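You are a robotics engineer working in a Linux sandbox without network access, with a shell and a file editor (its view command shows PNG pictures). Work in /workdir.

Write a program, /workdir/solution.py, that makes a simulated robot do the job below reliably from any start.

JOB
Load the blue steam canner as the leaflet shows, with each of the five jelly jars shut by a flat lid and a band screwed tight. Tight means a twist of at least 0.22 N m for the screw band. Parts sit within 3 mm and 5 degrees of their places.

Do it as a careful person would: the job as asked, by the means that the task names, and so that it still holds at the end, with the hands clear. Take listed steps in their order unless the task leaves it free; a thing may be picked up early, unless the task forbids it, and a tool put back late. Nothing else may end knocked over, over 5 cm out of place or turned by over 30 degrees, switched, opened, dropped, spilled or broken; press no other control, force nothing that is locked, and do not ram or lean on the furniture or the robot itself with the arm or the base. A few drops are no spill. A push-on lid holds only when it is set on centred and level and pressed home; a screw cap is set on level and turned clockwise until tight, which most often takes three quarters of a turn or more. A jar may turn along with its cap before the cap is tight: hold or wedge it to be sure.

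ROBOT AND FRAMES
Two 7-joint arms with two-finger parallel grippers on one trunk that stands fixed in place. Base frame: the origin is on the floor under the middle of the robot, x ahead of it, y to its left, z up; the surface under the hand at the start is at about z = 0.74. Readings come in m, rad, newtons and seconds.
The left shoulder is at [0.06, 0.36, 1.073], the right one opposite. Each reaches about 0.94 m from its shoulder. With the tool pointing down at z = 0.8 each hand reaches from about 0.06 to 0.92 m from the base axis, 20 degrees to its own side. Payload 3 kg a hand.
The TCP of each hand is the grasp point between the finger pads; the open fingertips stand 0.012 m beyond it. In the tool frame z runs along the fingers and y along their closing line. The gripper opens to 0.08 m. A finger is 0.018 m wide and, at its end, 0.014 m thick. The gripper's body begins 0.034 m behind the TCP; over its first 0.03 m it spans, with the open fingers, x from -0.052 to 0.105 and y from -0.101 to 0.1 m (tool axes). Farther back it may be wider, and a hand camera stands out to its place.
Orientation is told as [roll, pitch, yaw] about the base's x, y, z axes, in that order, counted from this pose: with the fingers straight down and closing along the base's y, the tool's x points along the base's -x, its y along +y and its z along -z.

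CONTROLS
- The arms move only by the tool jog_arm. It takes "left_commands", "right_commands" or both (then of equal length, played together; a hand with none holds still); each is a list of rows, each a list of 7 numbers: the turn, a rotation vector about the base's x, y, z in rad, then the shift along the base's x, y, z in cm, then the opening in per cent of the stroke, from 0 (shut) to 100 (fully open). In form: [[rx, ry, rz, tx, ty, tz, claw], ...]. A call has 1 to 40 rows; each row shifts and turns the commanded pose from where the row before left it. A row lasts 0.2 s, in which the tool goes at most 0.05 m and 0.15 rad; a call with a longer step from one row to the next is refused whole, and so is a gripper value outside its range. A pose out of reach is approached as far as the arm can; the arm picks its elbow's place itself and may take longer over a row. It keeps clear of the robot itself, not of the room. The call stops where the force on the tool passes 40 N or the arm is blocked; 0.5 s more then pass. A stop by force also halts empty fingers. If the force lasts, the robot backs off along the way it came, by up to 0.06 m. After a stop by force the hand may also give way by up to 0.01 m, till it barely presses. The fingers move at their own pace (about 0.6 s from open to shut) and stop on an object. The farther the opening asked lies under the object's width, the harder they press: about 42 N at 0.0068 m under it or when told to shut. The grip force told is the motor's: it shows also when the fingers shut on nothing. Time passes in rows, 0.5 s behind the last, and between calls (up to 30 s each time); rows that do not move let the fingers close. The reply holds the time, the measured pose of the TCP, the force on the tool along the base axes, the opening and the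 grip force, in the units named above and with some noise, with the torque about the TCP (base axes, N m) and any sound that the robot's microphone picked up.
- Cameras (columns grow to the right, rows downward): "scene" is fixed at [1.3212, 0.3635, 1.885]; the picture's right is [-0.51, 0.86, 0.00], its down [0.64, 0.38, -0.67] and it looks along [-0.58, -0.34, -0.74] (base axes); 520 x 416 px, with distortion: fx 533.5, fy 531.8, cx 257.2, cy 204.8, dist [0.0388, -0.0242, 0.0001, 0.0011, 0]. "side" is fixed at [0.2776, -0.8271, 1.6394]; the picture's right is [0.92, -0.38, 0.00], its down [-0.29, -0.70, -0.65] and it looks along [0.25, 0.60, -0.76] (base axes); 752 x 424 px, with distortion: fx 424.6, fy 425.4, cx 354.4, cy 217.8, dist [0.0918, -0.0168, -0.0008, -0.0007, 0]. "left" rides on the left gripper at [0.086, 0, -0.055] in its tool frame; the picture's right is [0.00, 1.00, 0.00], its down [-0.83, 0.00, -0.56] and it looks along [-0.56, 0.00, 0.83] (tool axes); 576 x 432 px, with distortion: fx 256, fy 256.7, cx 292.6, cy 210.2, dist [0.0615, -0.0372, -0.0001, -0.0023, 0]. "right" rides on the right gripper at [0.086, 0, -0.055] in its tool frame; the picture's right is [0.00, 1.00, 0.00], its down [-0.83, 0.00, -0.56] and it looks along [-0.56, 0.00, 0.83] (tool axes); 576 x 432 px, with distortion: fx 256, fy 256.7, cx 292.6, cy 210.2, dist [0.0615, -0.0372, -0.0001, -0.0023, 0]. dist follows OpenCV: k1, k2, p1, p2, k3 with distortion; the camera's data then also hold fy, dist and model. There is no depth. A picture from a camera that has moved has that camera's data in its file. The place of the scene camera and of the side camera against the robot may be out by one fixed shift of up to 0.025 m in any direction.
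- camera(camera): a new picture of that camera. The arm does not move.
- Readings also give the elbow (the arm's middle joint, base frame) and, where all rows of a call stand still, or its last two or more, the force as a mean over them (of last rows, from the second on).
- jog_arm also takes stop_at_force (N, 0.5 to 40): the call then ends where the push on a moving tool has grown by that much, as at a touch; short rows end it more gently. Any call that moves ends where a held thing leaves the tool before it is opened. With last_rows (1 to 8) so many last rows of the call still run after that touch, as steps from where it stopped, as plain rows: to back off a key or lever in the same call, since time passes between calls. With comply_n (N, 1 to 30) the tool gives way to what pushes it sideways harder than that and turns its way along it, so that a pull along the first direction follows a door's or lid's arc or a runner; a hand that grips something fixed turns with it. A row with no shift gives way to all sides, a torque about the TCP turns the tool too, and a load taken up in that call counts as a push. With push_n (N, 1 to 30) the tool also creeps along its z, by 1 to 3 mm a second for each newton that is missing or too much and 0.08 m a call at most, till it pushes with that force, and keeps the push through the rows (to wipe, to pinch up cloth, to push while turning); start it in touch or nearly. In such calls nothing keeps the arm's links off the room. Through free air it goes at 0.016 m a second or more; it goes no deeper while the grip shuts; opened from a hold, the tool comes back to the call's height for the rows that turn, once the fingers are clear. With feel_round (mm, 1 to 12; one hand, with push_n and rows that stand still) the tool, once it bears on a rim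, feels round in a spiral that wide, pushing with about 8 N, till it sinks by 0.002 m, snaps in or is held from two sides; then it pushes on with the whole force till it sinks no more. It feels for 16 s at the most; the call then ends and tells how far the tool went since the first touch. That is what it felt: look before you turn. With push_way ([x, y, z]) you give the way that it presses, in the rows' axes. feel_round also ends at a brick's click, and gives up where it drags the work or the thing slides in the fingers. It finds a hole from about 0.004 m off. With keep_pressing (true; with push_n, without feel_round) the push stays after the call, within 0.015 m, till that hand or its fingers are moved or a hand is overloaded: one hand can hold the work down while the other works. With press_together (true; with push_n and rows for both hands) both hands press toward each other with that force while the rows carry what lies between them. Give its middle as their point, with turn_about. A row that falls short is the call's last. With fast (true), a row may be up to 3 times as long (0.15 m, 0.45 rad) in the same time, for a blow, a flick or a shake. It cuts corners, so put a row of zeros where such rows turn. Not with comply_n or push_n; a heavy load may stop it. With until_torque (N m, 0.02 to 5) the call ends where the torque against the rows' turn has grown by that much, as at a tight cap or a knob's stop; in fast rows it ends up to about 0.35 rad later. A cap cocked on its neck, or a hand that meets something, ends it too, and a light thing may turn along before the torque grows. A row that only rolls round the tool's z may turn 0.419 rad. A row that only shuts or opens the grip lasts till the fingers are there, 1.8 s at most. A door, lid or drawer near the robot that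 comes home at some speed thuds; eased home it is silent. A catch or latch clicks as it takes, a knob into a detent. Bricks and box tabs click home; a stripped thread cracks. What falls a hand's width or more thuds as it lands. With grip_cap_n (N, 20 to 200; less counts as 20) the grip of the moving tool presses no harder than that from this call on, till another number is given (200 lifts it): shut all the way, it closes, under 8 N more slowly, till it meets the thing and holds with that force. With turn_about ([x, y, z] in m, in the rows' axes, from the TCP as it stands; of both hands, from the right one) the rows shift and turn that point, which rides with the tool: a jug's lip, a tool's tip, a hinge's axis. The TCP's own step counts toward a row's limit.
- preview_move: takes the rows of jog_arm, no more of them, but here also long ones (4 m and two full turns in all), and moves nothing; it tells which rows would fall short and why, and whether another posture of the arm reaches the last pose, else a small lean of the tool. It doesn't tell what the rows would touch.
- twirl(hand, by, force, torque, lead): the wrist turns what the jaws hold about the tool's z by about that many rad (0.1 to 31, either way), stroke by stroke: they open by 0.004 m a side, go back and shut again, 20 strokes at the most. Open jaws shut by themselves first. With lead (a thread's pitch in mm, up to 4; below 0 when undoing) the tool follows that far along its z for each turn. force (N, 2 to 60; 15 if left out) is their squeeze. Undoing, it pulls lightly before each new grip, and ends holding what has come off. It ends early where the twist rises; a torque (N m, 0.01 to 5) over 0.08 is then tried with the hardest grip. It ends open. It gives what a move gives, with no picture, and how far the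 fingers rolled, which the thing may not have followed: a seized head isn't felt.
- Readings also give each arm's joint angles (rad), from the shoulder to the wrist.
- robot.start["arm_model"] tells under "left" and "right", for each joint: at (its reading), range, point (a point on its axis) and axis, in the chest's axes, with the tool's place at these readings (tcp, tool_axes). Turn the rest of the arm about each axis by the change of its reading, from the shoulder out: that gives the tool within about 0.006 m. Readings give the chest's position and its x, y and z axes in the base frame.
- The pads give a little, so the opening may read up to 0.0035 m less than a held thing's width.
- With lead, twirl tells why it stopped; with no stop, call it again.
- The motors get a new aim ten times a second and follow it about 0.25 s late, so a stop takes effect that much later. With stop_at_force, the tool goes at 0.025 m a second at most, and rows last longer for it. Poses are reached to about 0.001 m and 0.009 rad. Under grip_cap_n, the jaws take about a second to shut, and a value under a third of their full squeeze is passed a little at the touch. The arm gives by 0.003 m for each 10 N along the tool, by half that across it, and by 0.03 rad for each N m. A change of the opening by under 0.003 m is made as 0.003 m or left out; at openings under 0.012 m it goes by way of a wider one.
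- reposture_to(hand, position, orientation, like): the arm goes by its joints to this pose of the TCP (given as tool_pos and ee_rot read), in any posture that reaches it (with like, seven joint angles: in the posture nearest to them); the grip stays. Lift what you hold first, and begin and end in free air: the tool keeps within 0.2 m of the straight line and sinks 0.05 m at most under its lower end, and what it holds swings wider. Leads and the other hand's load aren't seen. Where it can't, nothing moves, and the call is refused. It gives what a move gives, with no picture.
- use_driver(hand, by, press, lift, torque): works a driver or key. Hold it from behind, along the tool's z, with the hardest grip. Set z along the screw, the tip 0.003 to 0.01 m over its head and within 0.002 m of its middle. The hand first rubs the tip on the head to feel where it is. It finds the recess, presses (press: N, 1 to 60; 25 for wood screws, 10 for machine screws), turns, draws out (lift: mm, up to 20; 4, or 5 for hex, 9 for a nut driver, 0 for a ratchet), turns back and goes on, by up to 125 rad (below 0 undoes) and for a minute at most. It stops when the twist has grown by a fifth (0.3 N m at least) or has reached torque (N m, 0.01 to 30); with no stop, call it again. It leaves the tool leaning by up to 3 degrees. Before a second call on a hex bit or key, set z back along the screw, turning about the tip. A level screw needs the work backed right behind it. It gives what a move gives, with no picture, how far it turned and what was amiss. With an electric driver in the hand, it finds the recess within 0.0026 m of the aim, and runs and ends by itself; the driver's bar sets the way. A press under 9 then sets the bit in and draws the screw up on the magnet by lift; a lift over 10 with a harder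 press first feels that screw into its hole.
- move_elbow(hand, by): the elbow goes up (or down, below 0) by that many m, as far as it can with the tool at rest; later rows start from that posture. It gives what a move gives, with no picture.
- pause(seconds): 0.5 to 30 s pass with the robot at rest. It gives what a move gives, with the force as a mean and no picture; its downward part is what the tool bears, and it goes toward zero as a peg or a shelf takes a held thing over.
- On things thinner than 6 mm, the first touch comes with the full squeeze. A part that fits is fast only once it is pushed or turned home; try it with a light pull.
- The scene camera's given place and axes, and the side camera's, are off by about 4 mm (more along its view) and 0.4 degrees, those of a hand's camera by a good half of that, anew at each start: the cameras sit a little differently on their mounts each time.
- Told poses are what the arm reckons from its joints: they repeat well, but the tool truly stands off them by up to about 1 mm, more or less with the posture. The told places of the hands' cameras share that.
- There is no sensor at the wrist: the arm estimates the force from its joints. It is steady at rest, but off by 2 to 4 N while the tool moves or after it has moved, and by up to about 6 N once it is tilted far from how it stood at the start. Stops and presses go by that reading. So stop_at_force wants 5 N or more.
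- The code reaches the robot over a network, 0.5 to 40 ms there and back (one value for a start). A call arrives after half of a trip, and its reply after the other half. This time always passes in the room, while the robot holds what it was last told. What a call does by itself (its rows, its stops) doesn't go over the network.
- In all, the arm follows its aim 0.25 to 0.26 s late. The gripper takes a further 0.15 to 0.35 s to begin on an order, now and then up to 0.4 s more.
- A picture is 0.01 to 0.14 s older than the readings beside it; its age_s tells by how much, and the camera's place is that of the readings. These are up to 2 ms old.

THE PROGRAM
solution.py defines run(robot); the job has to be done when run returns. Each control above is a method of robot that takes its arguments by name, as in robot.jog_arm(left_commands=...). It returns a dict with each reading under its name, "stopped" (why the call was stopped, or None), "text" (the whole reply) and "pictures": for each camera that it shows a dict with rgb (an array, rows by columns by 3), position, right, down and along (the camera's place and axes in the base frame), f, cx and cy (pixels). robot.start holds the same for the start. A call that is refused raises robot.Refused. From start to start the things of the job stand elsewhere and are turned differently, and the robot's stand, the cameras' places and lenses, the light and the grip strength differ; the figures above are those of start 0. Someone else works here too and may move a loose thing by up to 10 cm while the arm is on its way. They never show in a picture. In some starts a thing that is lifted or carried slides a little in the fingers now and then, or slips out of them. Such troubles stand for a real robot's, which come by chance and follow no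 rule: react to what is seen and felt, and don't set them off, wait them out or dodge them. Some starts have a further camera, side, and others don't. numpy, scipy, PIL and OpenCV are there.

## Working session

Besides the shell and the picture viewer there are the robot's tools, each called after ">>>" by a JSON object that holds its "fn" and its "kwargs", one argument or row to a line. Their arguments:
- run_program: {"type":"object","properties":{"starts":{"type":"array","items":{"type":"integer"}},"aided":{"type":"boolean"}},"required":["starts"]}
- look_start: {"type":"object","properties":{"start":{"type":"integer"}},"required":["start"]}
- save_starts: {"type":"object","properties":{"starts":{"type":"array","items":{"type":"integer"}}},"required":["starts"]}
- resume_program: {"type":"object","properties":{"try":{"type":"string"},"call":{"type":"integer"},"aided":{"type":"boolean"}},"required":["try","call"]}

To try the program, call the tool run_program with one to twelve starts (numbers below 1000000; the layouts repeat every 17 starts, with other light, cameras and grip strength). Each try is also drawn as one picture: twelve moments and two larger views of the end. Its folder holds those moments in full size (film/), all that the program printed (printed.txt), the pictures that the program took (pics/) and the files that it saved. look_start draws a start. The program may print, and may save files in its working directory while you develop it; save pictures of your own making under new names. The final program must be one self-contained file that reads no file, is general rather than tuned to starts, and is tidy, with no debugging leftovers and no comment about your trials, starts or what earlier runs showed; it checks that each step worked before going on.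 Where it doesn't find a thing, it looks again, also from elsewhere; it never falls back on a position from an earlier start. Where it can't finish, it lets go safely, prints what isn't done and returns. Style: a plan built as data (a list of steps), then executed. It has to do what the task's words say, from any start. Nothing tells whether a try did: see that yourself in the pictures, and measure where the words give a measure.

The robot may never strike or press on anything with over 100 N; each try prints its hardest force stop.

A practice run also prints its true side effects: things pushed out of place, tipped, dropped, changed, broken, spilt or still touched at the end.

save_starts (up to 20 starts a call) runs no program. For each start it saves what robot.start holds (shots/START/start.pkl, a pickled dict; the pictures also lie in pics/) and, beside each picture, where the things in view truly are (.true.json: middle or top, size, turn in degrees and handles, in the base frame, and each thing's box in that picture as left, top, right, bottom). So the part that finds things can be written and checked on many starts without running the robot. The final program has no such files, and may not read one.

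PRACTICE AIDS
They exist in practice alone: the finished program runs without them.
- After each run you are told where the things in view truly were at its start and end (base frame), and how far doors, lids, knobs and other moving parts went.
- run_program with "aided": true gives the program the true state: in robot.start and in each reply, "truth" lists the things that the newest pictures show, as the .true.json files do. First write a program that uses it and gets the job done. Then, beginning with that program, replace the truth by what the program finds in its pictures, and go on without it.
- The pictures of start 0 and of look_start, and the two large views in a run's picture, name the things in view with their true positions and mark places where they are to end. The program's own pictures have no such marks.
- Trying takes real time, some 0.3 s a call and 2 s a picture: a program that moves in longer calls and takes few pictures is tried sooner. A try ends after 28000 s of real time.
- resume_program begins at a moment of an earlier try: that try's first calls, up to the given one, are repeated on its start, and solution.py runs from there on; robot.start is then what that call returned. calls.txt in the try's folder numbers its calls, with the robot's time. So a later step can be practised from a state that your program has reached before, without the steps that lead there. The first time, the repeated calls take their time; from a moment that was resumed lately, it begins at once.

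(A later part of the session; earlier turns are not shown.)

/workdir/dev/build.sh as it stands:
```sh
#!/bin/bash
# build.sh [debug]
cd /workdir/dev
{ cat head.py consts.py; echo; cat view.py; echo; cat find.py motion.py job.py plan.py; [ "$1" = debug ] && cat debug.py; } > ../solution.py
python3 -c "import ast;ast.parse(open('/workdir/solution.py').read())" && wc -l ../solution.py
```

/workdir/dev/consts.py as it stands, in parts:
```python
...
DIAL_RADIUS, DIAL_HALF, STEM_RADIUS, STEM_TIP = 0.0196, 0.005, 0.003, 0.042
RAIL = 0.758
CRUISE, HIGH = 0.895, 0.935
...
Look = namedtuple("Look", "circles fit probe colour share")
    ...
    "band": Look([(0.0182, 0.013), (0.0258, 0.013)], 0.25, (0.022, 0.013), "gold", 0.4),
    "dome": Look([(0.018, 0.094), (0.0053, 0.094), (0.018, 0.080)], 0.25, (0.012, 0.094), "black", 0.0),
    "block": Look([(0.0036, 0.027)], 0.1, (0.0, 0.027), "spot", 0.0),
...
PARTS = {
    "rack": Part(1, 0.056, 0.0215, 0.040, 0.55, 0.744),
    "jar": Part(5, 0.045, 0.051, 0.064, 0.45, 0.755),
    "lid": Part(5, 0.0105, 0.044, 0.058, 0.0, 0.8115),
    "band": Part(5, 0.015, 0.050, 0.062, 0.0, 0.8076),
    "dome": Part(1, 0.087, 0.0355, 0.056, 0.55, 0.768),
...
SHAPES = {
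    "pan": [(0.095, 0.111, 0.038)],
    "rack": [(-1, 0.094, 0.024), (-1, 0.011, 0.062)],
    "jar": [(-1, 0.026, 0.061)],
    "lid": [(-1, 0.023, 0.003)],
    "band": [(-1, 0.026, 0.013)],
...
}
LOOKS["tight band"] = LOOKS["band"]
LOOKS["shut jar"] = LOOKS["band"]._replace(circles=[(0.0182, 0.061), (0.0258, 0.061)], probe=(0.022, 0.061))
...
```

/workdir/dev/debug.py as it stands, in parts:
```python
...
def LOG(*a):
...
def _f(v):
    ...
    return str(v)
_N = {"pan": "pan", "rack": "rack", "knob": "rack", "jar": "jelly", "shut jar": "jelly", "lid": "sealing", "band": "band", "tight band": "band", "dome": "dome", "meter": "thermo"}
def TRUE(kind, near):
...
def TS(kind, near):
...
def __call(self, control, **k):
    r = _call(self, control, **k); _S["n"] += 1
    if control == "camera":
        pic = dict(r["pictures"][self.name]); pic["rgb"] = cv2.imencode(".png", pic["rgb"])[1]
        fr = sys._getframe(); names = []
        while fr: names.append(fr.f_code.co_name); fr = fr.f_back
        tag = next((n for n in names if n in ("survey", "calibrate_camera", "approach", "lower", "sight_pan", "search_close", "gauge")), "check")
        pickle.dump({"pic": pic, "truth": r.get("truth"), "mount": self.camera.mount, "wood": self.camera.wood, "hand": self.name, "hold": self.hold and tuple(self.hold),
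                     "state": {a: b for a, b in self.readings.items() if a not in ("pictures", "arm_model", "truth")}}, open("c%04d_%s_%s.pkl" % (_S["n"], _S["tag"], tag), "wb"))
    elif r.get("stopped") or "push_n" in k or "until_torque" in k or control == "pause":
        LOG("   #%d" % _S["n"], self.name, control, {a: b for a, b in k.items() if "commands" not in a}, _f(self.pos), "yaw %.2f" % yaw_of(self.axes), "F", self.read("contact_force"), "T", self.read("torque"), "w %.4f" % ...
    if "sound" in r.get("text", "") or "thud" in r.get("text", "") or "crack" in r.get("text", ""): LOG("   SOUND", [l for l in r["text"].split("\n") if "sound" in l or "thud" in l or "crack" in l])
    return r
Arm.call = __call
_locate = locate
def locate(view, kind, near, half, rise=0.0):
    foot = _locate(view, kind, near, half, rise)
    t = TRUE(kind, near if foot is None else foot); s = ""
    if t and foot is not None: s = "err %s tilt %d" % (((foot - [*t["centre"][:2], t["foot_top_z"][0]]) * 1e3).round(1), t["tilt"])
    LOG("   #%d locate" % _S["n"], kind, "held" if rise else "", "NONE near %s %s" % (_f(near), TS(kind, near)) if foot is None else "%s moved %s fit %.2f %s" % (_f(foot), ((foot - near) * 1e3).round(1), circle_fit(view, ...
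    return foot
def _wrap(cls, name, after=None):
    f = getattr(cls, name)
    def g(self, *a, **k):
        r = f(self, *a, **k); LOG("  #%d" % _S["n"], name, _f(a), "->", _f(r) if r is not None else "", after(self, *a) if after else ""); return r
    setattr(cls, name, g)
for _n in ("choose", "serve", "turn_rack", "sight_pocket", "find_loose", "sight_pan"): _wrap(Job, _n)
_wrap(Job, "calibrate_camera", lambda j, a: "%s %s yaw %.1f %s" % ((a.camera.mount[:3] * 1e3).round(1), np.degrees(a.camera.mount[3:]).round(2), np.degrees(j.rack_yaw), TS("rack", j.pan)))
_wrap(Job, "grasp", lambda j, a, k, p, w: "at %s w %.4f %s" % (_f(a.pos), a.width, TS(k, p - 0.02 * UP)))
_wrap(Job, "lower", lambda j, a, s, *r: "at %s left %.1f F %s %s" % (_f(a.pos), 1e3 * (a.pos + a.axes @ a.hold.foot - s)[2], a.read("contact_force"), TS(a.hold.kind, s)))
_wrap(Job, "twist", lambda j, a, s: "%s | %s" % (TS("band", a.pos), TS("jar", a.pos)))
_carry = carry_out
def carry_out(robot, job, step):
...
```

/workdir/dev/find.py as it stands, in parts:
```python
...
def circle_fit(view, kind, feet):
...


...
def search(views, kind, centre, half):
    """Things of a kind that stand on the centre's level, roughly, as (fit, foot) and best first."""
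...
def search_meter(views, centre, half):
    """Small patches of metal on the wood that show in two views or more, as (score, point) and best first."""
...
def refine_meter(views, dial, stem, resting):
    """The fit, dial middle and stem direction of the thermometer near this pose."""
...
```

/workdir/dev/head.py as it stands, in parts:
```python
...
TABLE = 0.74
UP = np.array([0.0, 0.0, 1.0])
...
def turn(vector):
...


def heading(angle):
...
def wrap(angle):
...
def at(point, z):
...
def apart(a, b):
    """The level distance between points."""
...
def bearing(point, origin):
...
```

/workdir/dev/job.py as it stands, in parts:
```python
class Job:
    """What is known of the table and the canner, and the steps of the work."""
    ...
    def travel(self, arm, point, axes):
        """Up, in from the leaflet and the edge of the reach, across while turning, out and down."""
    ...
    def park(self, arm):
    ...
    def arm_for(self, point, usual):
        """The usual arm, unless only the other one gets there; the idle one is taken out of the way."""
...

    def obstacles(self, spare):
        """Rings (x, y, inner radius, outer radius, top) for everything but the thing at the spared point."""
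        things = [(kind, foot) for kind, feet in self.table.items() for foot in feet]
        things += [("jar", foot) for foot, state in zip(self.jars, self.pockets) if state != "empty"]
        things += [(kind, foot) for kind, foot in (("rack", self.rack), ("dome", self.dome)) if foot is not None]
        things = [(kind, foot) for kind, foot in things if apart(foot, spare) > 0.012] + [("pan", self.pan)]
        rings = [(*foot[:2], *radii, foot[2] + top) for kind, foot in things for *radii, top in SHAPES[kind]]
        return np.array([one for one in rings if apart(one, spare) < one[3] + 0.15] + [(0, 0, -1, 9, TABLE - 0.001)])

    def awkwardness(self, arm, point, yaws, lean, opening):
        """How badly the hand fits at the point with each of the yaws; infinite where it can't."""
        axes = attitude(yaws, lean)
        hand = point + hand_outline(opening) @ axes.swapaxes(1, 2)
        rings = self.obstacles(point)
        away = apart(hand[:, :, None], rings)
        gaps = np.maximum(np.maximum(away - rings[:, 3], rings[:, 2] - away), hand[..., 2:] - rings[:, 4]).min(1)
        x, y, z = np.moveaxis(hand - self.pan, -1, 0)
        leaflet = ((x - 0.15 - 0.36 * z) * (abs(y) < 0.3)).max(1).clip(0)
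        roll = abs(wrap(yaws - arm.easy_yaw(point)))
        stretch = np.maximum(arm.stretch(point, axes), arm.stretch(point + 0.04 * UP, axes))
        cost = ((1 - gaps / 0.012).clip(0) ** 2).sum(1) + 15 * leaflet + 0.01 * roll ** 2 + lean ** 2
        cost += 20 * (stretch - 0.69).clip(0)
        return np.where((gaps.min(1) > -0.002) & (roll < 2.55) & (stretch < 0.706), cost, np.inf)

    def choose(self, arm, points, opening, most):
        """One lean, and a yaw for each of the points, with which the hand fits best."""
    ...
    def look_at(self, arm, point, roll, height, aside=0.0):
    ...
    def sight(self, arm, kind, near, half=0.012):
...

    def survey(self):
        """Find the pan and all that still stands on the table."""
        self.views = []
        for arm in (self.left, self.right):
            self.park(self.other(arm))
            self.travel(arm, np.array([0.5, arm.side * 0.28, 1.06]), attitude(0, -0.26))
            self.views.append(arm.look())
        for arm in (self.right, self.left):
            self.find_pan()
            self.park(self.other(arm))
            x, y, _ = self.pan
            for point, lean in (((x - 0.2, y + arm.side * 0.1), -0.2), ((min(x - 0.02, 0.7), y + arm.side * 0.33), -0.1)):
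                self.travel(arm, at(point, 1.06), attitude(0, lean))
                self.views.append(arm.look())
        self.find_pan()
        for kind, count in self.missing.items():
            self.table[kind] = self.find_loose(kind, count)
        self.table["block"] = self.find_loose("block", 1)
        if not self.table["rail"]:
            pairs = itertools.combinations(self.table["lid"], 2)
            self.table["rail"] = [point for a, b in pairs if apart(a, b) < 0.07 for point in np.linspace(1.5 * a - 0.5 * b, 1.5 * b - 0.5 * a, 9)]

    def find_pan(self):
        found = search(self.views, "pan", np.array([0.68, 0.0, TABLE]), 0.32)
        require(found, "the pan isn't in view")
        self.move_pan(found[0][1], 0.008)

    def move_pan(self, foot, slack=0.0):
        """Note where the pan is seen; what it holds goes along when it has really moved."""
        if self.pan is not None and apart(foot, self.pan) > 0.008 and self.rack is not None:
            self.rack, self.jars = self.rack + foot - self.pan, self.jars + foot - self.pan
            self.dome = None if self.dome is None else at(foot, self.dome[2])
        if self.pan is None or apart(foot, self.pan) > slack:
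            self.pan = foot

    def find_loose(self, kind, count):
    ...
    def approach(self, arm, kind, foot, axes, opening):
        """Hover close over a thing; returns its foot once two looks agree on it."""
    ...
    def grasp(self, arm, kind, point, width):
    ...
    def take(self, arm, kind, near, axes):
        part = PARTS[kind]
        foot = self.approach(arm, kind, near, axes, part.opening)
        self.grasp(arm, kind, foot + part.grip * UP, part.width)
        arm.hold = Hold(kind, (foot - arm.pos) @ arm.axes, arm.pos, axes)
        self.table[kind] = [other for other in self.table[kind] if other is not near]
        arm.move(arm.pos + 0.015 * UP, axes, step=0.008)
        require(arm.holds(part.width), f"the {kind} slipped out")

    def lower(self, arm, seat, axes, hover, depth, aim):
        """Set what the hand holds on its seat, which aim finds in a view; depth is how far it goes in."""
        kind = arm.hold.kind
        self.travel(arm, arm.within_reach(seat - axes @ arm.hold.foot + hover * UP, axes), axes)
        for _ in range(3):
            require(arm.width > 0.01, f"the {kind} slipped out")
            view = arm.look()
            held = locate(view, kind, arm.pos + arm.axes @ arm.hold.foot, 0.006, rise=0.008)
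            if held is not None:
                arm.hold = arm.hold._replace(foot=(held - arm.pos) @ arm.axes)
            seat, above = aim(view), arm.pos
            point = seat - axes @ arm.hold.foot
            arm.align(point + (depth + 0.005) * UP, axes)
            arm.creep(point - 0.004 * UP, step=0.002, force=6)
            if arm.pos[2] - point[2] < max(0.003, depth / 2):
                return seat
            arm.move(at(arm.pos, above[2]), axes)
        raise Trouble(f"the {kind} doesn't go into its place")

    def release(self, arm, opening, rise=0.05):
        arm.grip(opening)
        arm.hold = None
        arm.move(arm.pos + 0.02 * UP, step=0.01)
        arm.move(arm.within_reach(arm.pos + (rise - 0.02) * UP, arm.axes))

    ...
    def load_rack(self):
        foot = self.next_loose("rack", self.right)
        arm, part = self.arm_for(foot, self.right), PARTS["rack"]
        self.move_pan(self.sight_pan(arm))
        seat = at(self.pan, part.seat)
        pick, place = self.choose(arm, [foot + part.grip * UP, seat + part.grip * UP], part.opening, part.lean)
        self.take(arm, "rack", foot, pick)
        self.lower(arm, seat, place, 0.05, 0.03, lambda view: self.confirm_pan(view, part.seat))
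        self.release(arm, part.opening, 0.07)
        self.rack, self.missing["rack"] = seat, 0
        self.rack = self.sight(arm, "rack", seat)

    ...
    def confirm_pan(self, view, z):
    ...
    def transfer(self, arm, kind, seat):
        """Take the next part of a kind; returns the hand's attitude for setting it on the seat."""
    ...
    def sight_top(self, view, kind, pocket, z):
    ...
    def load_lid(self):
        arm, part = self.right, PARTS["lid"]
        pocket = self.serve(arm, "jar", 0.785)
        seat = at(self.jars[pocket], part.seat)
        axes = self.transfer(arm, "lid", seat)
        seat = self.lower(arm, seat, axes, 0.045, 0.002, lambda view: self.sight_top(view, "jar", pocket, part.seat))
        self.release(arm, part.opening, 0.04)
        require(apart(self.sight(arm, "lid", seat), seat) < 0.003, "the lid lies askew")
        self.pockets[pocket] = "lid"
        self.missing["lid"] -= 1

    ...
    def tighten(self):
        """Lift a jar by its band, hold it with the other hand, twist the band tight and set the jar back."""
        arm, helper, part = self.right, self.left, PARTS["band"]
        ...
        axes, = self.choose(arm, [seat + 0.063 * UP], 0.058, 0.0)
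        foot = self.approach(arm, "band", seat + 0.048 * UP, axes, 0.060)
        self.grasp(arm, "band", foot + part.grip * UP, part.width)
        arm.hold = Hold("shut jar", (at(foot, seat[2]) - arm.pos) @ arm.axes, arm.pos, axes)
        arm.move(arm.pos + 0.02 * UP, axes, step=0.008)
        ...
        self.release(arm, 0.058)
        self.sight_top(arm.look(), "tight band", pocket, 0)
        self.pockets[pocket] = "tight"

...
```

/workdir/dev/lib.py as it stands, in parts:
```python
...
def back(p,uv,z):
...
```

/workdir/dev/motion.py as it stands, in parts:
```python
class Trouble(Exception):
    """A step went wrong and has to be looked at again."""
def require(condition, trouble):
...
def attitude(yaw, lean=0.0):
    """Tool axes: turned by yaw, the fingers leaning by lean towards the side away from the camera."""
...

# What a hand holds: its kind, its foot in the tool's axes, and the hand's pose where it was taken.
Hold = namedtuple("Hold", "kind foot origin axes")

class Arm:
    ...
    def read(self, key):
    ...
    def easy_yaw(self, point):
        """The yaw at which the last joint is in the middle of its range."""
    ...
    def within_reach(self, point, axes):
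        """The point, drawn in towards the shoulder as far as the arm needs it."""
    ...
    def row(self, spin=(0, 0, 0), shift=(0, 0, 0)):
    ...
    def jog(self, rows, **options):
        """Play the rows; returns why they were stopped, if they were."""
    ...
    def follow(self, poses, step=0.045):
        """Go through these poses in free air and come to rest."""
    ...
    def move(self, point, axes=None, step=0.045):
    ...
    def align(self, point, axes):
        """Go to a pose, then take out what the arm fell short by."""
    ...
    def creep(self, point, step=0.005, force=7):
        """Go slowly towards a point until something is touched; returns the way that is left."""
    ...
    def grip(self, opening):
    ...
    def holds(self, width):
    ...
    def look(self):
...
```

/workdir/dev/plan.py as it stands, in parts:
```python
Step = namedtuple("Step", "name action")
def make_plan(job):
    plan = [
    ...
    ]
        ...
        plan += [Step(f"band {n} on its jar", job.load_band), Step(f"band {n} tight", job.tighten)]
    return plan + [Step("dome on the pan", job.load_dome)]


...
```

```bash
cd /workdir/dev; python3 - <<'E'
s=open('job.py').read()
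def rep(a,b,n=1):
    global s
    assert s.count(a)>=1,a
    s=s.replace(a,b)
def cut(a,b,new):
    global s
    i=s.index(a); j=s.index(b,i) if b else len(s); s=s[:i]+new+s[j:]
rep('''    def obstacles(self, spare):
        """Rings (x, y, inner radius, outer radius, top) for everything but the thing at the spared point."""''','''    def obstacles(self, point, spare):
        """Rings (x, y, inner radius, outer radius, top) for the things round a point, but for those within spare."""''')
rep("if apart(foot, spare) > 0.012]","if apart(foot, point) >= spare]")
rep("if apart(one, spare) < one[3]","if apart(one, point) < one[3]")
rep("lean, opening):\n        \"\"\"How badly","lean, opening, spare=0.012):\n        \"\"\"How badly")
rep("self.obstacles(point)","self.obstacles(point, spare)")
cut("    def survey(self)","    def move_pan",'''    def survey(self):
        """Find the pan and all that still stands on the table."""
        self.views, middle = [], np.array([0.7, 0.0, TABLE])
        for arm in (self.left, self.right):
            self.overlook(arm, (0.52, arm.side * 0.28), -0.2)
        pans = search(self.views, "pan", middle, 0.32)
        x, y, _ = pans[0][1] if pans else middle
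        for arm in (self.right, self.left):
            self.overlook(arm, (x - 0.2, y + arm.side * 0.1), -0.2)
            self.overlook(arm, (min(x - 0.02, 0.7), y + arm.side * 0.33), -0.1)
        pans = search(self.views, "pan", middle, 0.32)
        require(pans, "the pan isn't in view")
        self.move_pan(pans[0][1], 0.008)
        for kind, count in {**self.missing, "block": 1}.items():
            self.table[kind] = self.find_loose(kind, count)
        if not self.table["rail"]:
            pairs = [(a, b) for a, b in itertools.combinations(self.table["lid"], 2) if apart(a, b) < 0.07]
            self.table["rail"] = [a + share * (b - a) for a, b in pairs for share in np.linspace(-0.5, 1.5, 9)]
        self.table["meter"] = self.find_glints()[:1]

    def overlook(self, arm, point, lean):
        self.park(self.other(arm))
        arm.opening = 0.08
        self.travel(arm, at(point, 1.06), attitude(0, lean))
        self.views.append(arm.look())

    def find_glints(self):
        """Places where the thermometer may be, the likeliest first."""
        taken = [(self.pan, 0.11)] + [(foot, SHAPES[kind][0][1] + 0.008) for kind in PARTS for foot in self.table[kind]]
        return [point for _, point in search_meter(self.views, self.pan, (0.26, 0.66))
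                if all(apart(point, foot) > radius for foot, radius in taken)
                and (point[0] < self.pan[0] + 0.17 or apart(point, at((point[0], self.pan[1]), 0)) > 0.24)]

''')
rep('''        arm.hold = Hold(kind, (foot - arm.pos) @ arm.axes, arm.pos, axes)''','''        arm.hold = Hold(kind, arm.pos[2] - foot[2], arm.pos, axes)''')
cut("    def lower(self","    def release",'''    def lower(self, arm, seat, axes, hover, depth, aim=None):
        """Set what the hand holds on its seat, which aim finds anew in a view; depth is how far it goes in."""
        kind, drop = arm.hold.kind, arm.hold.drop
        self.travel(arm, arm.within_reach(seat + (drop + hover) * UP, axes), axes)
        for _ in range(3):
            require(arm.width > 0.01, f"the {kind} slipped out")
            view, above = arm.look(), arm.pos
            seat = aim(view) if aim else seat
            point = seat + (drop + slide_of(view, kind, arm.pos - drop * UP)) * UP
            arm.align(point + (depth + 0.005) * UP, axes)
            arm.creep(point - min(0.004, depth / 2) * UP, step=0.002, force=6)
            if arm.pos[2] - point[2] < max(0.003, min(0.006, depth / 2)):
                return seat
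            arm.move(at(arm.pos, above[2]), axes)
        raise Trouble(f"the {kind} doesn't go into its place")

''')
rep("self.lower(arm, seat, place, 0.05, 0.03, lambda view: self.confirm_pan(view, part.seat))","self.lower(arm, seat, place, 0.06, 0.034)")
rep('''        seat = at(self.jars[pocket], part.seat)
        axes = self.transfer(arm, "lid", seat)
        seat = self.lower(arm, seat, axes, 0.045, 0.002, lambda view: self.sight_top(view, "jar", pocket, part.seat))
        self.release(arm, part.opening, 0.04)
        require(apart(self.sight(arm, "lid", seat), seat) < 0.003, "the lid lies askew")''','''        above = at(self.jars[pocket], part.seat + 0.004)
        axes = self.transfer(arm, "lid", above)
        above = self.lower(arm, above, axes, 0.04, 0.0, lambda view: self.sight_top(view, "jar", pocket, above[2]))
        self.release(arm, part.opening, 0.04)
        require(apart(self.sight_top(arm.look(), "lid", pocket, part.seat), above) < 0.003, "the lid lies askew")''')
rep('''Hold("shut jar", (at(foot, seat[2]) - arm.pos) @ arm.axes, arm.pos, axes)''','''Hold("shut jar", arm.pos[2] - seat[2], arm.pos, axes)''')
rep('''        self.sight_top(arm.look(), "tight band", pocket, 0)''','''        self.jars[pocket] = self.sight(arm, "shut jar", seat)''')
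rep('''foot = self.approach(arm, "band", seat + 0.048 * UP, axes, 0.060)
        self.grasp(arm, "band", foot + part.grip * UP, part.width)''','''foot = self.approach(arm, "shut jar", seat, axes, 0.060)
        self.grasp(arm, "band", foot + 0.063 * UP, part.width)''')
s+='''
    def spot_meter(self):
        """The arm to take the thermometer with, its dial's middle and its stem's direction."""
        self.survey()
        for point in self.find_glints()[:6]:
            arm = self.arm_for(point, self.right)
            rolls = np.array([2.3, 1.15, 0.0, -1.15, -2.3])
            behind = point - 0.07 * heading(arm.easy_yaw(point) + rolls)
            rolls = rolls[apart(behind, self.pan) > 0.11][:4]
            fit, dial, stem = find_meter([self.look_at(arm, point, roll, HIGH) for roll in rolls], point)
            if fit > 0.165:
                self.table["meter"] = []
                return arm, dial, stem
        raise Trouble("the thermometer isn't in view")

    def over_knob(self, arm, lean):
        """How awkward it is for the hand to reach the dome's knob with this lean, and the best yaw for it."""
        yaws = np.radians(np.arange(-180, 180, 6))
        costs = self.awkwardness(arm, self.dome + (KNOB_TOP + 0.009) * UP, yaws, lean, 0.052, spare=0.0)
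        return costs.min(), yaws[costs.argmin()]

    def rim_grip(self, arm, dial, stem):
        """The pose for taking the dial by its rim that suits both the table and the dome's knob."""
        tilt, way, options = np.arccos(-stem[2]), np.arctan2(stem[1], stem[0]), []
        for flip, lean in itertools.product((1, -1), np.arange(-0.3, 0.95, 0.06)):
            yaw = np.array([wrap(way + np.pi * (flip < 0))])
            axes = attitude(yaw[0], flip * lean)
            point = dial - 0.003 * axes[:, 2]
            cost = self.awkwardness(arm, point, yaw, flip * lean, 0.056)[0] + self.over_knob(arm, flip * (lean - tilt))[0]
            options.append((cost, point, axes))
        cost, point, axes = min(options, key=lambda one: one[0])
        require(np.isfinite(cost), "the hand has no room at the thermometer")
        return point, axes

    def take_meter(self, arm, dial, point, axes, width):
        arm.opening = width + 0.017
        self.travel(arm, at(point, dial[2] + 0.06), axes)
        arm.align(at(point, dial[2] + 0.058), axes)
        self.grasp(arm, "thermometer", point, width)
        arm.hold = Hold("thermometer", 0.0, arm.pos, axes)
        clear = max(0.0, 0.136 - apart(dial, self.pan)) * heading(bearing(dial, self.pan))
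        arm.follow([(point + 0.006 * UP, axes), (point + 0.01 * UP + clear, axes)], step=0.008)
        require(arm.holds(width), "the thermometer slipped out")

    def gauge(self, arm, dial, stem):
        """Measure the thermometer in the hand with both cameras, starting from its pose in the tool's axes."""
        views = [self.left.look(), self.right.look()]
        poses = [(arm.pos + arm.axes @ dial, arm.axes @ turn([0, tip, 0]) @ stem) for tip in (0, -0.15, 0.15)]
        fit, dial, stem = max((refine_meter(views, *pose, False) for pose in poses), key=lambda one: one[0])
        require(fit > 0.1 and arm.width > 0.003, "the thermometer isn't in the hand")
        return (dial - arm.pos) @ arm.axes, stem @ arm.axes

    def face_off(self, arm, dial, lean, other_lean):
        """Hold the dial before the other hand's open fingers; returns that hand's attitude."""
        other, meeting = self.other(arm), np.array([self.pan[0] - 0.17, 0.0, 1.0])
        axes, facing = attitude(-arm.side * np.pi / 2, lean), attitude(arm.side * np.pi / 2, other_lean)
        self.travel(arm, meeting - axes @ dial, axes)
        other.opening = 0.062
        self.travel(other, meeting - 0.09 * facing[:, 2], facing)
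        other.move(meeting - 0.07 * facing[:, 2], facing)
        return facing

    def hand_over(self, giver, dial, stem):
        """Pass the thermometer from a grip on its stem to the other hand's grip on its rim."""
        taker = self.other(giver)
        lean = min(np.arange(0, -0.65, -0.05), key=lambda lean: self.over_knob(taker, lean)[0])
        share = (np.pi + lean + np.arctan2(-stem[0], -stem[2])) / 2
        facing = self.face_off(giver, dial, share, share)
        dial, stem = self.gauge(giver, dial, stem)
        dial, stem = giver.pos + giver.axes @ dial, giver.axes @ stem
        taker.align(dial - 0.03 * facing[:, 2], facing)
        self.grasp(taker, "thermometer", dial - 0.003 * facing[:, 2], 2 * DIAL_RADIUS)
        giver.grip(0.03)
        spot = self.pan + (-0.18, taker.side * 0.1, 0.046)
        giver.hold, taker.hold = None, Hold("thermometer", 0.0, spot, attitude(0, lean))
        giver.opening = 0.062
        giver.move(giver.pos - 0.04 * giver.axes[:, 2], step=0.01)
        return taker, (dial - taker.pos) @ taker.axes, stem @ taker.axes

    def load_meter(self):
        arm, dial, stem = self.spot_meter()
        if stem[2] > 0.5:
            point = dial + 0.03 * stem
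            axes, = self.choose(arm, [point], 0.023, 0.63)
            self.take_meter(arm, dial, point, axes, 2 * STEM_RADIUS)
            arm, dial, stem = self.hand_over(arm, (dial - point) @ axes, stem @ axes)
        else:
            point, axes = self.rim_grip(arm, dial, stem)
            self.take_meter(arm, dial, point, axes, 2 * DIAL_RADIUS)
            dial, stem = (dial - point) @ axes, stem @ axes
            self.face_off(arm, dial, 1.3, 1.3)
        dial, stem = self.gauge(arm, dial, stem)
        other = self.other(arm)
        other.move(other.pos + (0, other.side * 0.1, 0))
        self.park(other)
        self.insert_meter(arm, dial, stem)

    def insert_meter(self, arm, dial, stem):
        lean = np.arctan2(stem[0], stem[2])
        cost, yaw = self.over_knob(arm, lean)
        require(np.isfinite(cost), "the hand has no room at the dome's knob")
        axes = attitude(yaw, lean)
        axes = turn(np.cross(axes @ stem, -UP)) @ axes
        home = (KNOB_TOP + DIAL_HALF) * UP - axes @ dial
        self.travel(arm, arm.within_reach(self.dome + home + 0.1 * UP, axes), axes)
        self.dome = self.sight(arm, "dome", self.dome)
        point = self.dome + home
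        arm.align(point + (STEM_TIP + 0.003) * UP, axes)
        arm.creep(point - 0.002 * UP, step=0.003, force=6)
        if arm.pos[2] - point[2] > 0.01:
            arm.jog([arm.row()] * 3, push_n=8, feel_round=5, push_way=[0, 0, -1])
        require(arm.pos[2] - point[2] < 0.01 and arm.width > 0.03, "the stem doesn't go into the knob")
        self.release(arm, 0.052)
        require(apart(self.sight(arm, "dial", self.dome), self.dome) < 0.005, "the thermometer isn't in the knob")
'''
open('job.py','w').write(s)
s=open('consts.py').read()
s=s[:s.index('LOOKS["tight band"]')]
rep('RAIL = 0.758','RAIL, KNOB_TOP = 0.758, 0.094')
rep('''    "dome": Look(''','''    "shut jar": Look([(0.0182, 0.061), (0.0258, 0.061)], 0.25, (0.022, 0.061), "gold", 0.4),
    "dial": Look([(0.0191, 0.1045)], 0.25, (0.01, 0.1045), "metal", 0.0),
    "dome": Look(''')
open('consts.py','w').write(s)
s=open('motion.py').read()
rep('''# What a hand holds: its kind, its foot in the tool's axes, and the hand's pose where it was taken.
Hold = namedtuple("Hold", "kind foot origin axes")''','''# What a hand holds: its kind, how far under the grip its foot hangs, and the hand's pose for putting it back.
Hold = namedtuple("Hold", "kind drop origin axes")''')
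open('motion.py','w').write(s)
s=open('plan.py').read()
rep('''[Step("dome on the pan", job.load_dome)]''','''[Step("dome on the pan", job.load_dome), Step("thermometer into the dome", job.load_meter)]''')
open('plan.py','w').write(s)
s=open('debug.py').read()
cut("_locate = locate","def _wrap",'''_locate = locate
def locate(view, kind, near, half):
    foot = _locate(view, kind, near, half)
    t = TRUE(kind, near if foot is None else foot); s = ""
    if t and foot is not None: s = "err %s z%.3f tilt %d" % (((foot[:2] - t["centre"][:2]) * 1e3).round(1), t["foot_top_z"][0], t["tilt"])
    LOG("#%d locate" % _S["n"], kind, "NONE near %s %s" % (_f(near), TS(kind, near)) if foot is None else "%s moved %s fit %.2f %s" % (_f(foot[:2]), ((foot - near)[:2] * 1e3).round(1), circle_fit(view, kind, foot[None])[0], s))
    return foot
_slide = slide_of
def slide_of(view, kind, foot):
    r = _slide(view, kind, foot); t = TRUE(kind, foot)
    LOG("#%d slide" % _S["n"], kind, "%.1f" % (r * 1e3), "true %s tilt %d" % (((np.array([*t["centre"][:2], t["foot_top_z"][0]]) - foot) * 1e3).round(1), t["tilt"]) if t else ""); return r
def TM():
    t = TRUE("meter", np.zeros(3)); return "true %s tilt %d" % (t["centre"], t["tilt"]) if t else ""
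_fm = find_meter
def find_meter(views, near):
    f, d, s = _fm(views, near); LOG("#%d find_meter %.2f" % (_S["n"], f), _f(d + 0.0185 * s), "tilt %.1f" % np.degrees(np.arccos(-s[2])), TM()); return f, d, s
''')
rep('''"at %s left %.1f F %s %s" % (_f(a.pos), 1e3 * (a.pos + a.axes @ a.hold.foot - s)[2], a.read("contact_force"), TS(a.hold.kind, s))''','''"at %s left %.1f %s" % (_f(a.pos), 1e3 * (a.pos[2] - a.hold.drop - s[2]), TS(a.hold.kind, s))''')
rep('''_carry = carry_out''','''_g = Job.gauge
def __g(j, a, d0, s0):
    d, s = _g(j, a, d0, s0); LOG("#%d gauge" % _S["n"], _f(d0), _f(s0), "->", _f(d), _f(s), _f(a.pos + a.axes @ (d + 0.0185 * s)), "tilt %.1f" % np.degrees(np.arccos(-(a.axes @ s)[2])), TM()); return d, s
Job.gauge = __g
_wrap(Job, "rim_grip"); _wrap(Job, "insert_meter", lambda *a: TM())
_carry = carry_out''')
rep('"meter": "thermo"}','"meter": "thermo", "thermometer": "thermo", "dial": "thermo"}')
rep('"search_close", "gauge"','"spot_meter", "gauge"')
rep('''LOG("  #%d" % _S["n"], name, _f(a), "->",''','''LOG("#%d" % _S["n"], name, _f(a) if name != "lower" else a[0].hold.kind, "->",''')
open('debug.py','w').write(s)
E
./build.sh debug
```

```text
1161 ../solution.py
```

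>>> {"fn": "run_program", "kwargs": {
  "starts": [0,6,9,4],
  "aided": true
}}

```text
start 0: the program ran to its end; ended at 947 s after 540 calls; force stops 0; side effects: none; picture: runs/013_start0/film.png
truly, at the start (base frame, m): canner pan middle [0.609, -0.138, 0.759], turned -89.0 degrees; jar rack middle [0.646, -0.52, 0.771], turned -168.0 degrees; small jelly jar middle [0.412, 0.363, 0.769], turned -88.0 degrees; flat sealing lid middle [0.407, -0.259, 0.76], turned -92.0 degrees; small jelly jar middle [0.399, 0.278, 0.769], turned -5.0 degrees; flat sealing lid middle [0.404, -0.322, 0.76], turned -92.0 degrees; small jelly jar middle [0.462, 0.051, 0.769], turned -67.0 degrees; flat sealing lid middle [0.401, -0.385, 0.76], turned -92.0 degrees; small jelly jar middle [0.422, -0.073, 0.769], turned -3.0 degrees; flat sealing lid middle [0.399, -0.448, 0.76], turned -92.0 degrees; small jelly jar middle [0.538, 0.025, 0.769], turned -93.0 degrees; flat sealing lid middle [0.396, -0.511, 0.76], turned -92.0 degrees; glass canner dome middle [0.65, 0.179, 0.787], turned 5.0 degrees; dial thermometer middle [0.662, -0.328, 0.763], turned 0.0 degrees; screw band middle [0.496, -0.287, 0.746], turned -86.0 degrees; screw band middle [0.502, -0.366, 0.746], turned -88.0 degrees
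truly, at the end (base frame, m): canner pan middle [0.609, -0.138, 0.759], turned -89.0 degrees; jar rack middle [0.607, -0.138, 0.775], turned -131.0 degrees; small jelly jar middle [0.667, -0.145, 0.784], turned 63.0 degrees; flat sealing lid middle [0.563, -0.099, 0.813], turned -111.0 degrees; small jelly jar middle [0.62, -0.197, 0.784], turned -115.0 degrees; flat sealing lid middle [0.631, -0.082, 0.813], turned -92.0 degrees; small jelly jar middle [0.555, -0.169, 0.784], turned -151.0 degrees; flat sealing lid middle [0.667, -0.144, 0.813], turned -167.0 degrees; small jelly jar middle [0.632, -0.082, 0.784], turned -81.0 degrees; flat sealing lid middle [0.62, -0.197, 0.813], turned 137.0 degrees; small jelly jar middle [0.563, -0.099, 0.784], turned -57.0 degrees; flat sealing lid middle [0.554, -0.169, 0.813], turned -135.0 degrees; glass canner dome middle [0.65, 0.179, 0.787], turned 5.0 degrees; dial thermometer middle [0.662, -0.328, 0.763], turned 0.0 degrees; screw band middle [0.632, -0.082, 0.81], turned -102.0 degrees; screw band middle [0.62, -0.197, 0.81], turned -102.0 degrees
band 4 on its jar: the right arm was stopped in row 7 (right hand): the held thing left the tool; the commanded pose is now the measured one
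band 4 on its jar: the band is moving
band 4 on its jar: the band is moving
band 4 on its jar: the band is moving
Not done: band 4 on its jar, band 4 tight, band 5 on its jar, band 5 tight, dome on the pan, thermometer into the dome.

start 6: the program ran to its end; ended at 654 s after 358 calls; force stops 0; side effects: none; picture: runs/013_start6/film.png
truly, at the start (base frame, m): canner pan middle [0.81, -0.09, 0.759], turned -90.0 degrees; jar rack middle [0.86, -0.406, 0.771], turned -90.0 degrees; small jelly jar middle [0.656, 0.282, 0.769], turned 86.0 degrees; flat sealing lid middle [0.609, -0.244, 0.76], turned -89.0 degrees; small jelly jar middle [0.561, 0.099, 0.769], turned -2.0 degrees; flat sealing lid middle [0.61, -0.307, 0.76], turned -89.0 degrees; small jelly jar middle [0.655, 0.118, 0.769], turned 115.0 degrees; flat sealing lid middle [0.611, -0.37, 0.76], turned -89.0 degrees; small jelly jar middle [0.617, -0.043, 0.769], turned -10.0 degrees; flat sealing lid middle [0.611, -0.433, 0.76], turned -89.0 degrees; small jelly jar middle [0.843, 0.101, 0.769], turned 150.0 degrees; flat sealing lid middle [0.612, -0.496, 0.76], turned -89.0 degrees; glass canner dome middle [0.876, 0.301, 0.787], turned 23.0 degrees; dial thermometer middle [0.92, -0.306, 0.768], turned 61.0 degrees; screw band middle [0.636, -0.139, 0.746], turned -109.0 degrees; screw band middle [0.701, -0.281, 0.746], turned -110.0 degrees
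truly, at the end (base frame, m): canner pan middle [0.81, -0.09, 0.759], turned -90.0 degrees; jar rack middle [0.81, -0.09, 0.775], turned -129.0 degrees; small jelly jar middle [0.825, -0.148, 0.784], turned -64.0 degrees; flat sealing lid middle [0.609, -0.244, 0.76], turned -89.0 degrees; small jelly jar middle [0.832, -0.033, 0.784], turned 150.0 degrees; flat sealing lid middle [0.76, -0.121, 0.813], turned -49.0 degrees; small jelly jar middle [0.869, -0.093, 0.784], turned -179.0 degrees; flat sealing lid middle [0.825, -0.147, 0.813], turned -66.0 degrees; small jelly jar middle [0.763, -0.051, 0.784], turned 73.0 degrees; flat sealing lid middle [0.613, -0.433, 0.76], turned -88.0 degrees; small jelly jar middle [0.759, -0.122, 0.784], turned -158.0 degrees; flat sealing lid middle [0.612, -0.496, 0.76], turned -89.0 degrees; glass canner dome middle [0.876, 0.301, 0.787], turned 23.0 degrees; dial thermometer middle [0.918, -0.307, 0.763], turned 55.0 degrees; screw band middle [0.636, -0.139, 0.746], turned -109.0 degrees; screw band middle [0.701, -0.281, 0.746], turned -110.0 degrees
lid 3 on its jar: the knob is moving
lid 3 on its jar: the jar in the rack isn't where it was
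lid 3 on its jar: the jar in the rack isn't where it was
lid 3 on its jar: the jar in the rack isn't where it was
Not done: lid 3 on its jar, lid 4 on its jar, lid 5 on its jar, band 1 on its jar, band 1 tight, band 2 on its jar, band 2 tight, band 3 on its jar, b

start 9: the program ran to its end; ended at 597 s after 333 calls; force stops 0; side effects: none; picture: runs/013_start9/film.png
truly, at the start (base frame, m): canner pan middle [0.748, 0.064, 0.759], turned -93.0 degrees; jar rack middle [0.753, -0.354, 0.771], turned -173.0 degrees; small jelly jar middle [0.653, 0.488, 0.769], turned -62.0 degrees; flat sealing lid middle [0.504, -0.055, 0.76], turned -87.0 degrees; small jelly jar middle [0.669, 0.378, 0.769], turned -86.0 degrees; flat sealing lid middle [0.506, -0.118, 0.76], turned -87.0 degrees; small jelly jar middle [0.536, 0.387, 0.769], turned 24.0 degrees; flat sealing lid middle [0.509, -0.181, 0.76], turned -87.0 degrees; small jelly jar middle [0.511, 0.194, 0.769], turned -52.0 degrees; flat sealing lid middle [0.512, -0.244, 0.76], turned -87.0 degrees; small jelly jar middle [0.615, 0.238, 0.769], turned -88.0 degrees; flat sealing lid middle [0.515, -0.307, 0.76], turned -87.0 degrees; glass canner dome middle [0.852, 0.404, 0.787], turned 19.0 degrees; dial thermometer middle [0.793, -0.218, 0.763], turned 178.0 degrees; screw band middle [0.588, -0.058, 0.746], turned -89.0 degrees; screw band middle [0.594, -0.166, 0.746], turned -107.0 degrees
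truly, at the end (base frame, m): canner pan middle [0.748, 0.064, 0.759], turned -93.0 degrees; jar rack middle [0.748, 0.064, 0.775], turned 176.0 degrees; small jelly jar middle [0.751, 0.124, 0.784], turned -108.0 degrees; flat sealing lid middle [0.504, -0.055, 0.76], turned -87.0 degrees; small jelly jar middle [0.692, 0.086, 0.784], turned -65.0 degrees; flat sealing lid middle [0.51, -0.118, 0.76], turned -87.0 degrees; small jelly jar middle [0.781, 0.014, 0.784], turned 3.0 degrees; flat sealing lid middle [0.745, 0.005, 0.816], turned -154.0 degrees; small jelly jar middle [0.806, 0.08, 0.784], turned -140.0 degrees; flat sealing lid middle [0.709, 0.017, 0.813], turned -78.0 degrees; small jelly jar middle [0.709, 0.017, 0.784], turned -165.0 degrees; flat sealing lid middle [0.692, 0.085, 0.813], turned -103.0 degrees; glass canner dome middle [0.852, 0.404, 0.787], turned 19.0 degrees; dial thermometer middle [0.793, -0.218, 0.763], turned 178.0 degrees; screw band middle [0.588, -0.058, 0.746], turned -89.0 degrees; screw band middle [0.594, -0.166, 0.746], turned -107.0 degrees
lid 4 on its jar: the jar in the rack isn't where it was
lid 4 on its jar: the jar in the rack isn't where it was
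lid 4 on its jar: the jar in the rack isn't where it was
lid 4 on its jar: the jar in the rack isn't where it was
Not done: lid 4 on its jar, lid 5 on its jar, band 1 on its jar, band 1 tight, band 2 on its jar, band 2 tight, band 3 on its jar, band 3 tight, band

start 4: the program ran to its end; ended at 1293 s after 742 calls; force stops 1, the hardest at 55 N; side effects: none; picture: runs/013_start4/film.png
truly, at the start (base frame, m): canner pan middle [0.66, 0.01, 0.759], turned -90.0 degrees; jar rack middle [0.691, -0.326, 0.771], turned -88.0 degrees; small jelly jar middle [0.483, 0.482, 0.769], turned -124.0 degrees; flat sealing lid middle [0.446, -0.147, 0.76], turned -90.0 degrees; small jelly jar middle [0.536, 0.378, 0.769], turned -13.0 degrees; flat sealing lid middle [0.446, -0.21, 0.76], turned -90.0 degrees; small jelly jar middle [0.474, 0.263, 0.769], turned 25.0 degrees; flat sealing lid middle [0.445, -0.273, 0.76], turned -90.0 degrees; small jelly jar middle [0.483, 0.101, 0.769], turned -67.0 degrees; flat sealing lid middle [0.445, -0.336, 0.76], turned -90.0 degrees; small jelly jar middle [0.613, 0.192, 0.769], turned 129.0 degrees; flat sealing lid middle [0.444, -0.399, 0.76], turned -90.0 degrees; glass canner dome middle [0.735, 0.387, 0.787], turned -65.0 degrees; dial thermometer middle [0.454, 0.021, 0.752], turned 163.0 degrees; screw band middle [0.48, -0.066, 0.746], turned -96.0 degrees; screw band middle [0.526, -0.212, 0.746], turned -93.0 degrees
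truly, at the end (base frame, m): canner pan middle [0.66, 0.01, 0.759], turned -90.0 degrees; jar rack middle [0.661, 0.011, 0.775], turned -58.0 degrees; small jelly jar middle [0.676, -0.046, 0.784], turned 107.0 degrees; flat sealing lid middle [0.611, -0.021, 0.813], turned -131.0 degrees; small jelly jar middle [0.683, 0.068, 0.784], turned -148.0 degrees; flat sealing lid middle [0.615, 0.05, 0.813], turned 166.0 degrees; small jelly jar middle [0.722, 0.008, 0.784], turned -43.0 degrees; flat sealing lid middle [0.676, -0.046, 0.813], turned 113.0 degrees; small jelly jar middle [0.611, -0.021, 0.784], turned -88.0 degrees; flat sealing lid middle [0.722, 0.008, 0.813], turned -168.0 degrees; small jelly jar middle [0.615, 0.05, 0.784], turned 73.0 degrees; flat sealing lid middle [0.683, 0.068, 0.813], turned -172.0 degrees; glass canner dome middle [0.66, 0.011, 0.815], turned -101.0 degrees; dial thermometer middle [0.661, 0.012, 0.849], turned 67.0 degrees; screw band middle [0.615, 0.05, 0.81], turned -166.0 degrees; screw band middle [0.676, -0.046, 0.81], turned -113.0 degrees
band 5 tight: the right arm was stopped in row 24 (right hand): the force on the tool passed its limit at 55 N (the readings are from after the stop) 
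dome on the pan: the left arm was stopped in row 3 (left hand): the held thing left the tool; the commanded pose is now the measured one
The canner is loaded.
```

```bash
cd /workdir; ls; ls dev; wc -l dev/*.py; cat dev/build.sh dev/lg; ls -d */ | head -50
```

```text
dev
pics
runs
shots
solution.py
start0
v
armdata.py
base.py
build.sh
cache_009_start1_left.pkl
cache_009_start1_right.pkl
cache_009_start2_left.pkl
cache_009_start2_right.pkl
cache_009_start3_left.pkl
cache_009_start3_right.pkl
cache_009_start4_left.pkl
cache_009_start4_right.pkl
cache_009_start6_left.pkl
cache_009_start6_right.pkl
cache_009_start9_left.pkl
cache_009_start9_right.pkl
cache_011_start17_left.pkl
cache_011_start17_right.pkl
cache_011_start18_right.pkl
cache_011_start19_left.pkl
cache_011_start19_right.pkl
cache_011_start20_left.pkl
cache_011_start20_right.pkl
cache_011_start21_left.pkl
cache_011_start21_right.pkl
cache_011_start22_left.pkl
cache_011_start22_right.pkl
cache_011_start23_left.pkl
cache_011_start23_right.pkl
cache_011_start26_left.pkl
cache_011_start26_right.pkl
cache_011_start28_left.pkl
cache_011_start28_right.pkl
cache_011_start30_left.pkl
cache_011_start30_right.pkl
cache_011_start31_left.pkl
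cache_011_start31_right.pkl
cache_011_start32_left.pkl
cache_011_start32_right.pkl
cal011.pkl
col.pkl
consts.py
debug.py
dv.py
exp10.py
find.py
head.py
job.py
kin.py
lg
lib.py
motion.py
motion_old.py
o0
o1
plan.py
pr.sh
t1.py
t10.py
t11.py
t12.py
t13.py
t14.py
t15.py
t16.py
t17.py
t2.py
t3.py
t4.py
t5.py
t6.py
t7.py
t8.py
t9.py
view.py
     1 dev/armdata.py
    68 dev/base.py
    47 dev/consts.py
    79 dev/debug.py
    74 dev/dv.py
    79 dev/exp10.py
   208 dev/find.py
    43 dev/head.py
   520 dev/job.py
    18 dev/kin.py
    53 dev/lib.py
   127 dev/motion.py
   131 dev/motion_old.py
    43 dev/plan.py
    40 dev/t1.py
    12 dev/t10.py
    11 dev/t11.py
    36 dev/t12.py
    14 dev/t13.py
     9 dev/t14.py
     7 dev/t15.py
    12 dev/t16.py
     6 dev/t17.py
    23 dev/t2.py
    10 dev/t3.py
    30 dev/t4.py
    13 dev/t5.py
    12 dev/t6.py
    15 dev/t7.py
    15 dev/t8.py
    14 dev/t9.py
    92 dev/view.py
  1862 total
#!/bin/bash
# build.sh [debug]
cd /workdir/dev
{ cat head.py consts.py; echo; cat view.py; echo; cat find.py motion.py job.py plan.py; [ "$1" = debug ] && cat debug.py; } > ../solution.py
python3 -c "import ast;ast.parse(open('/workdir/solution.py').read())" && wc -l ../solution.py
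#!/bin/bash
# lg run from_call to_call
awk -v a=$2 -v b=$3 '{ if (match($0,/#[0-9]+/)) n=substr($0,RSTART+1,RLENGTH-1)+0; if (n>=a && n<=b) print }' /workdir/runs/$1/log.txt | grep -v -e find_loose -e ' cpu ' | sed -e 's/stopped in row \([0-9]*\) ([a-z]* hand): the force on the tool chang.*/touch\1/' -e 's/  */ /g' -e 's/jog_arm //' -e "s/'stop_at_force': /f/" | cut -c1-${4:-190}
dev/
pics/
runs/
shots/
start0/
v/
```

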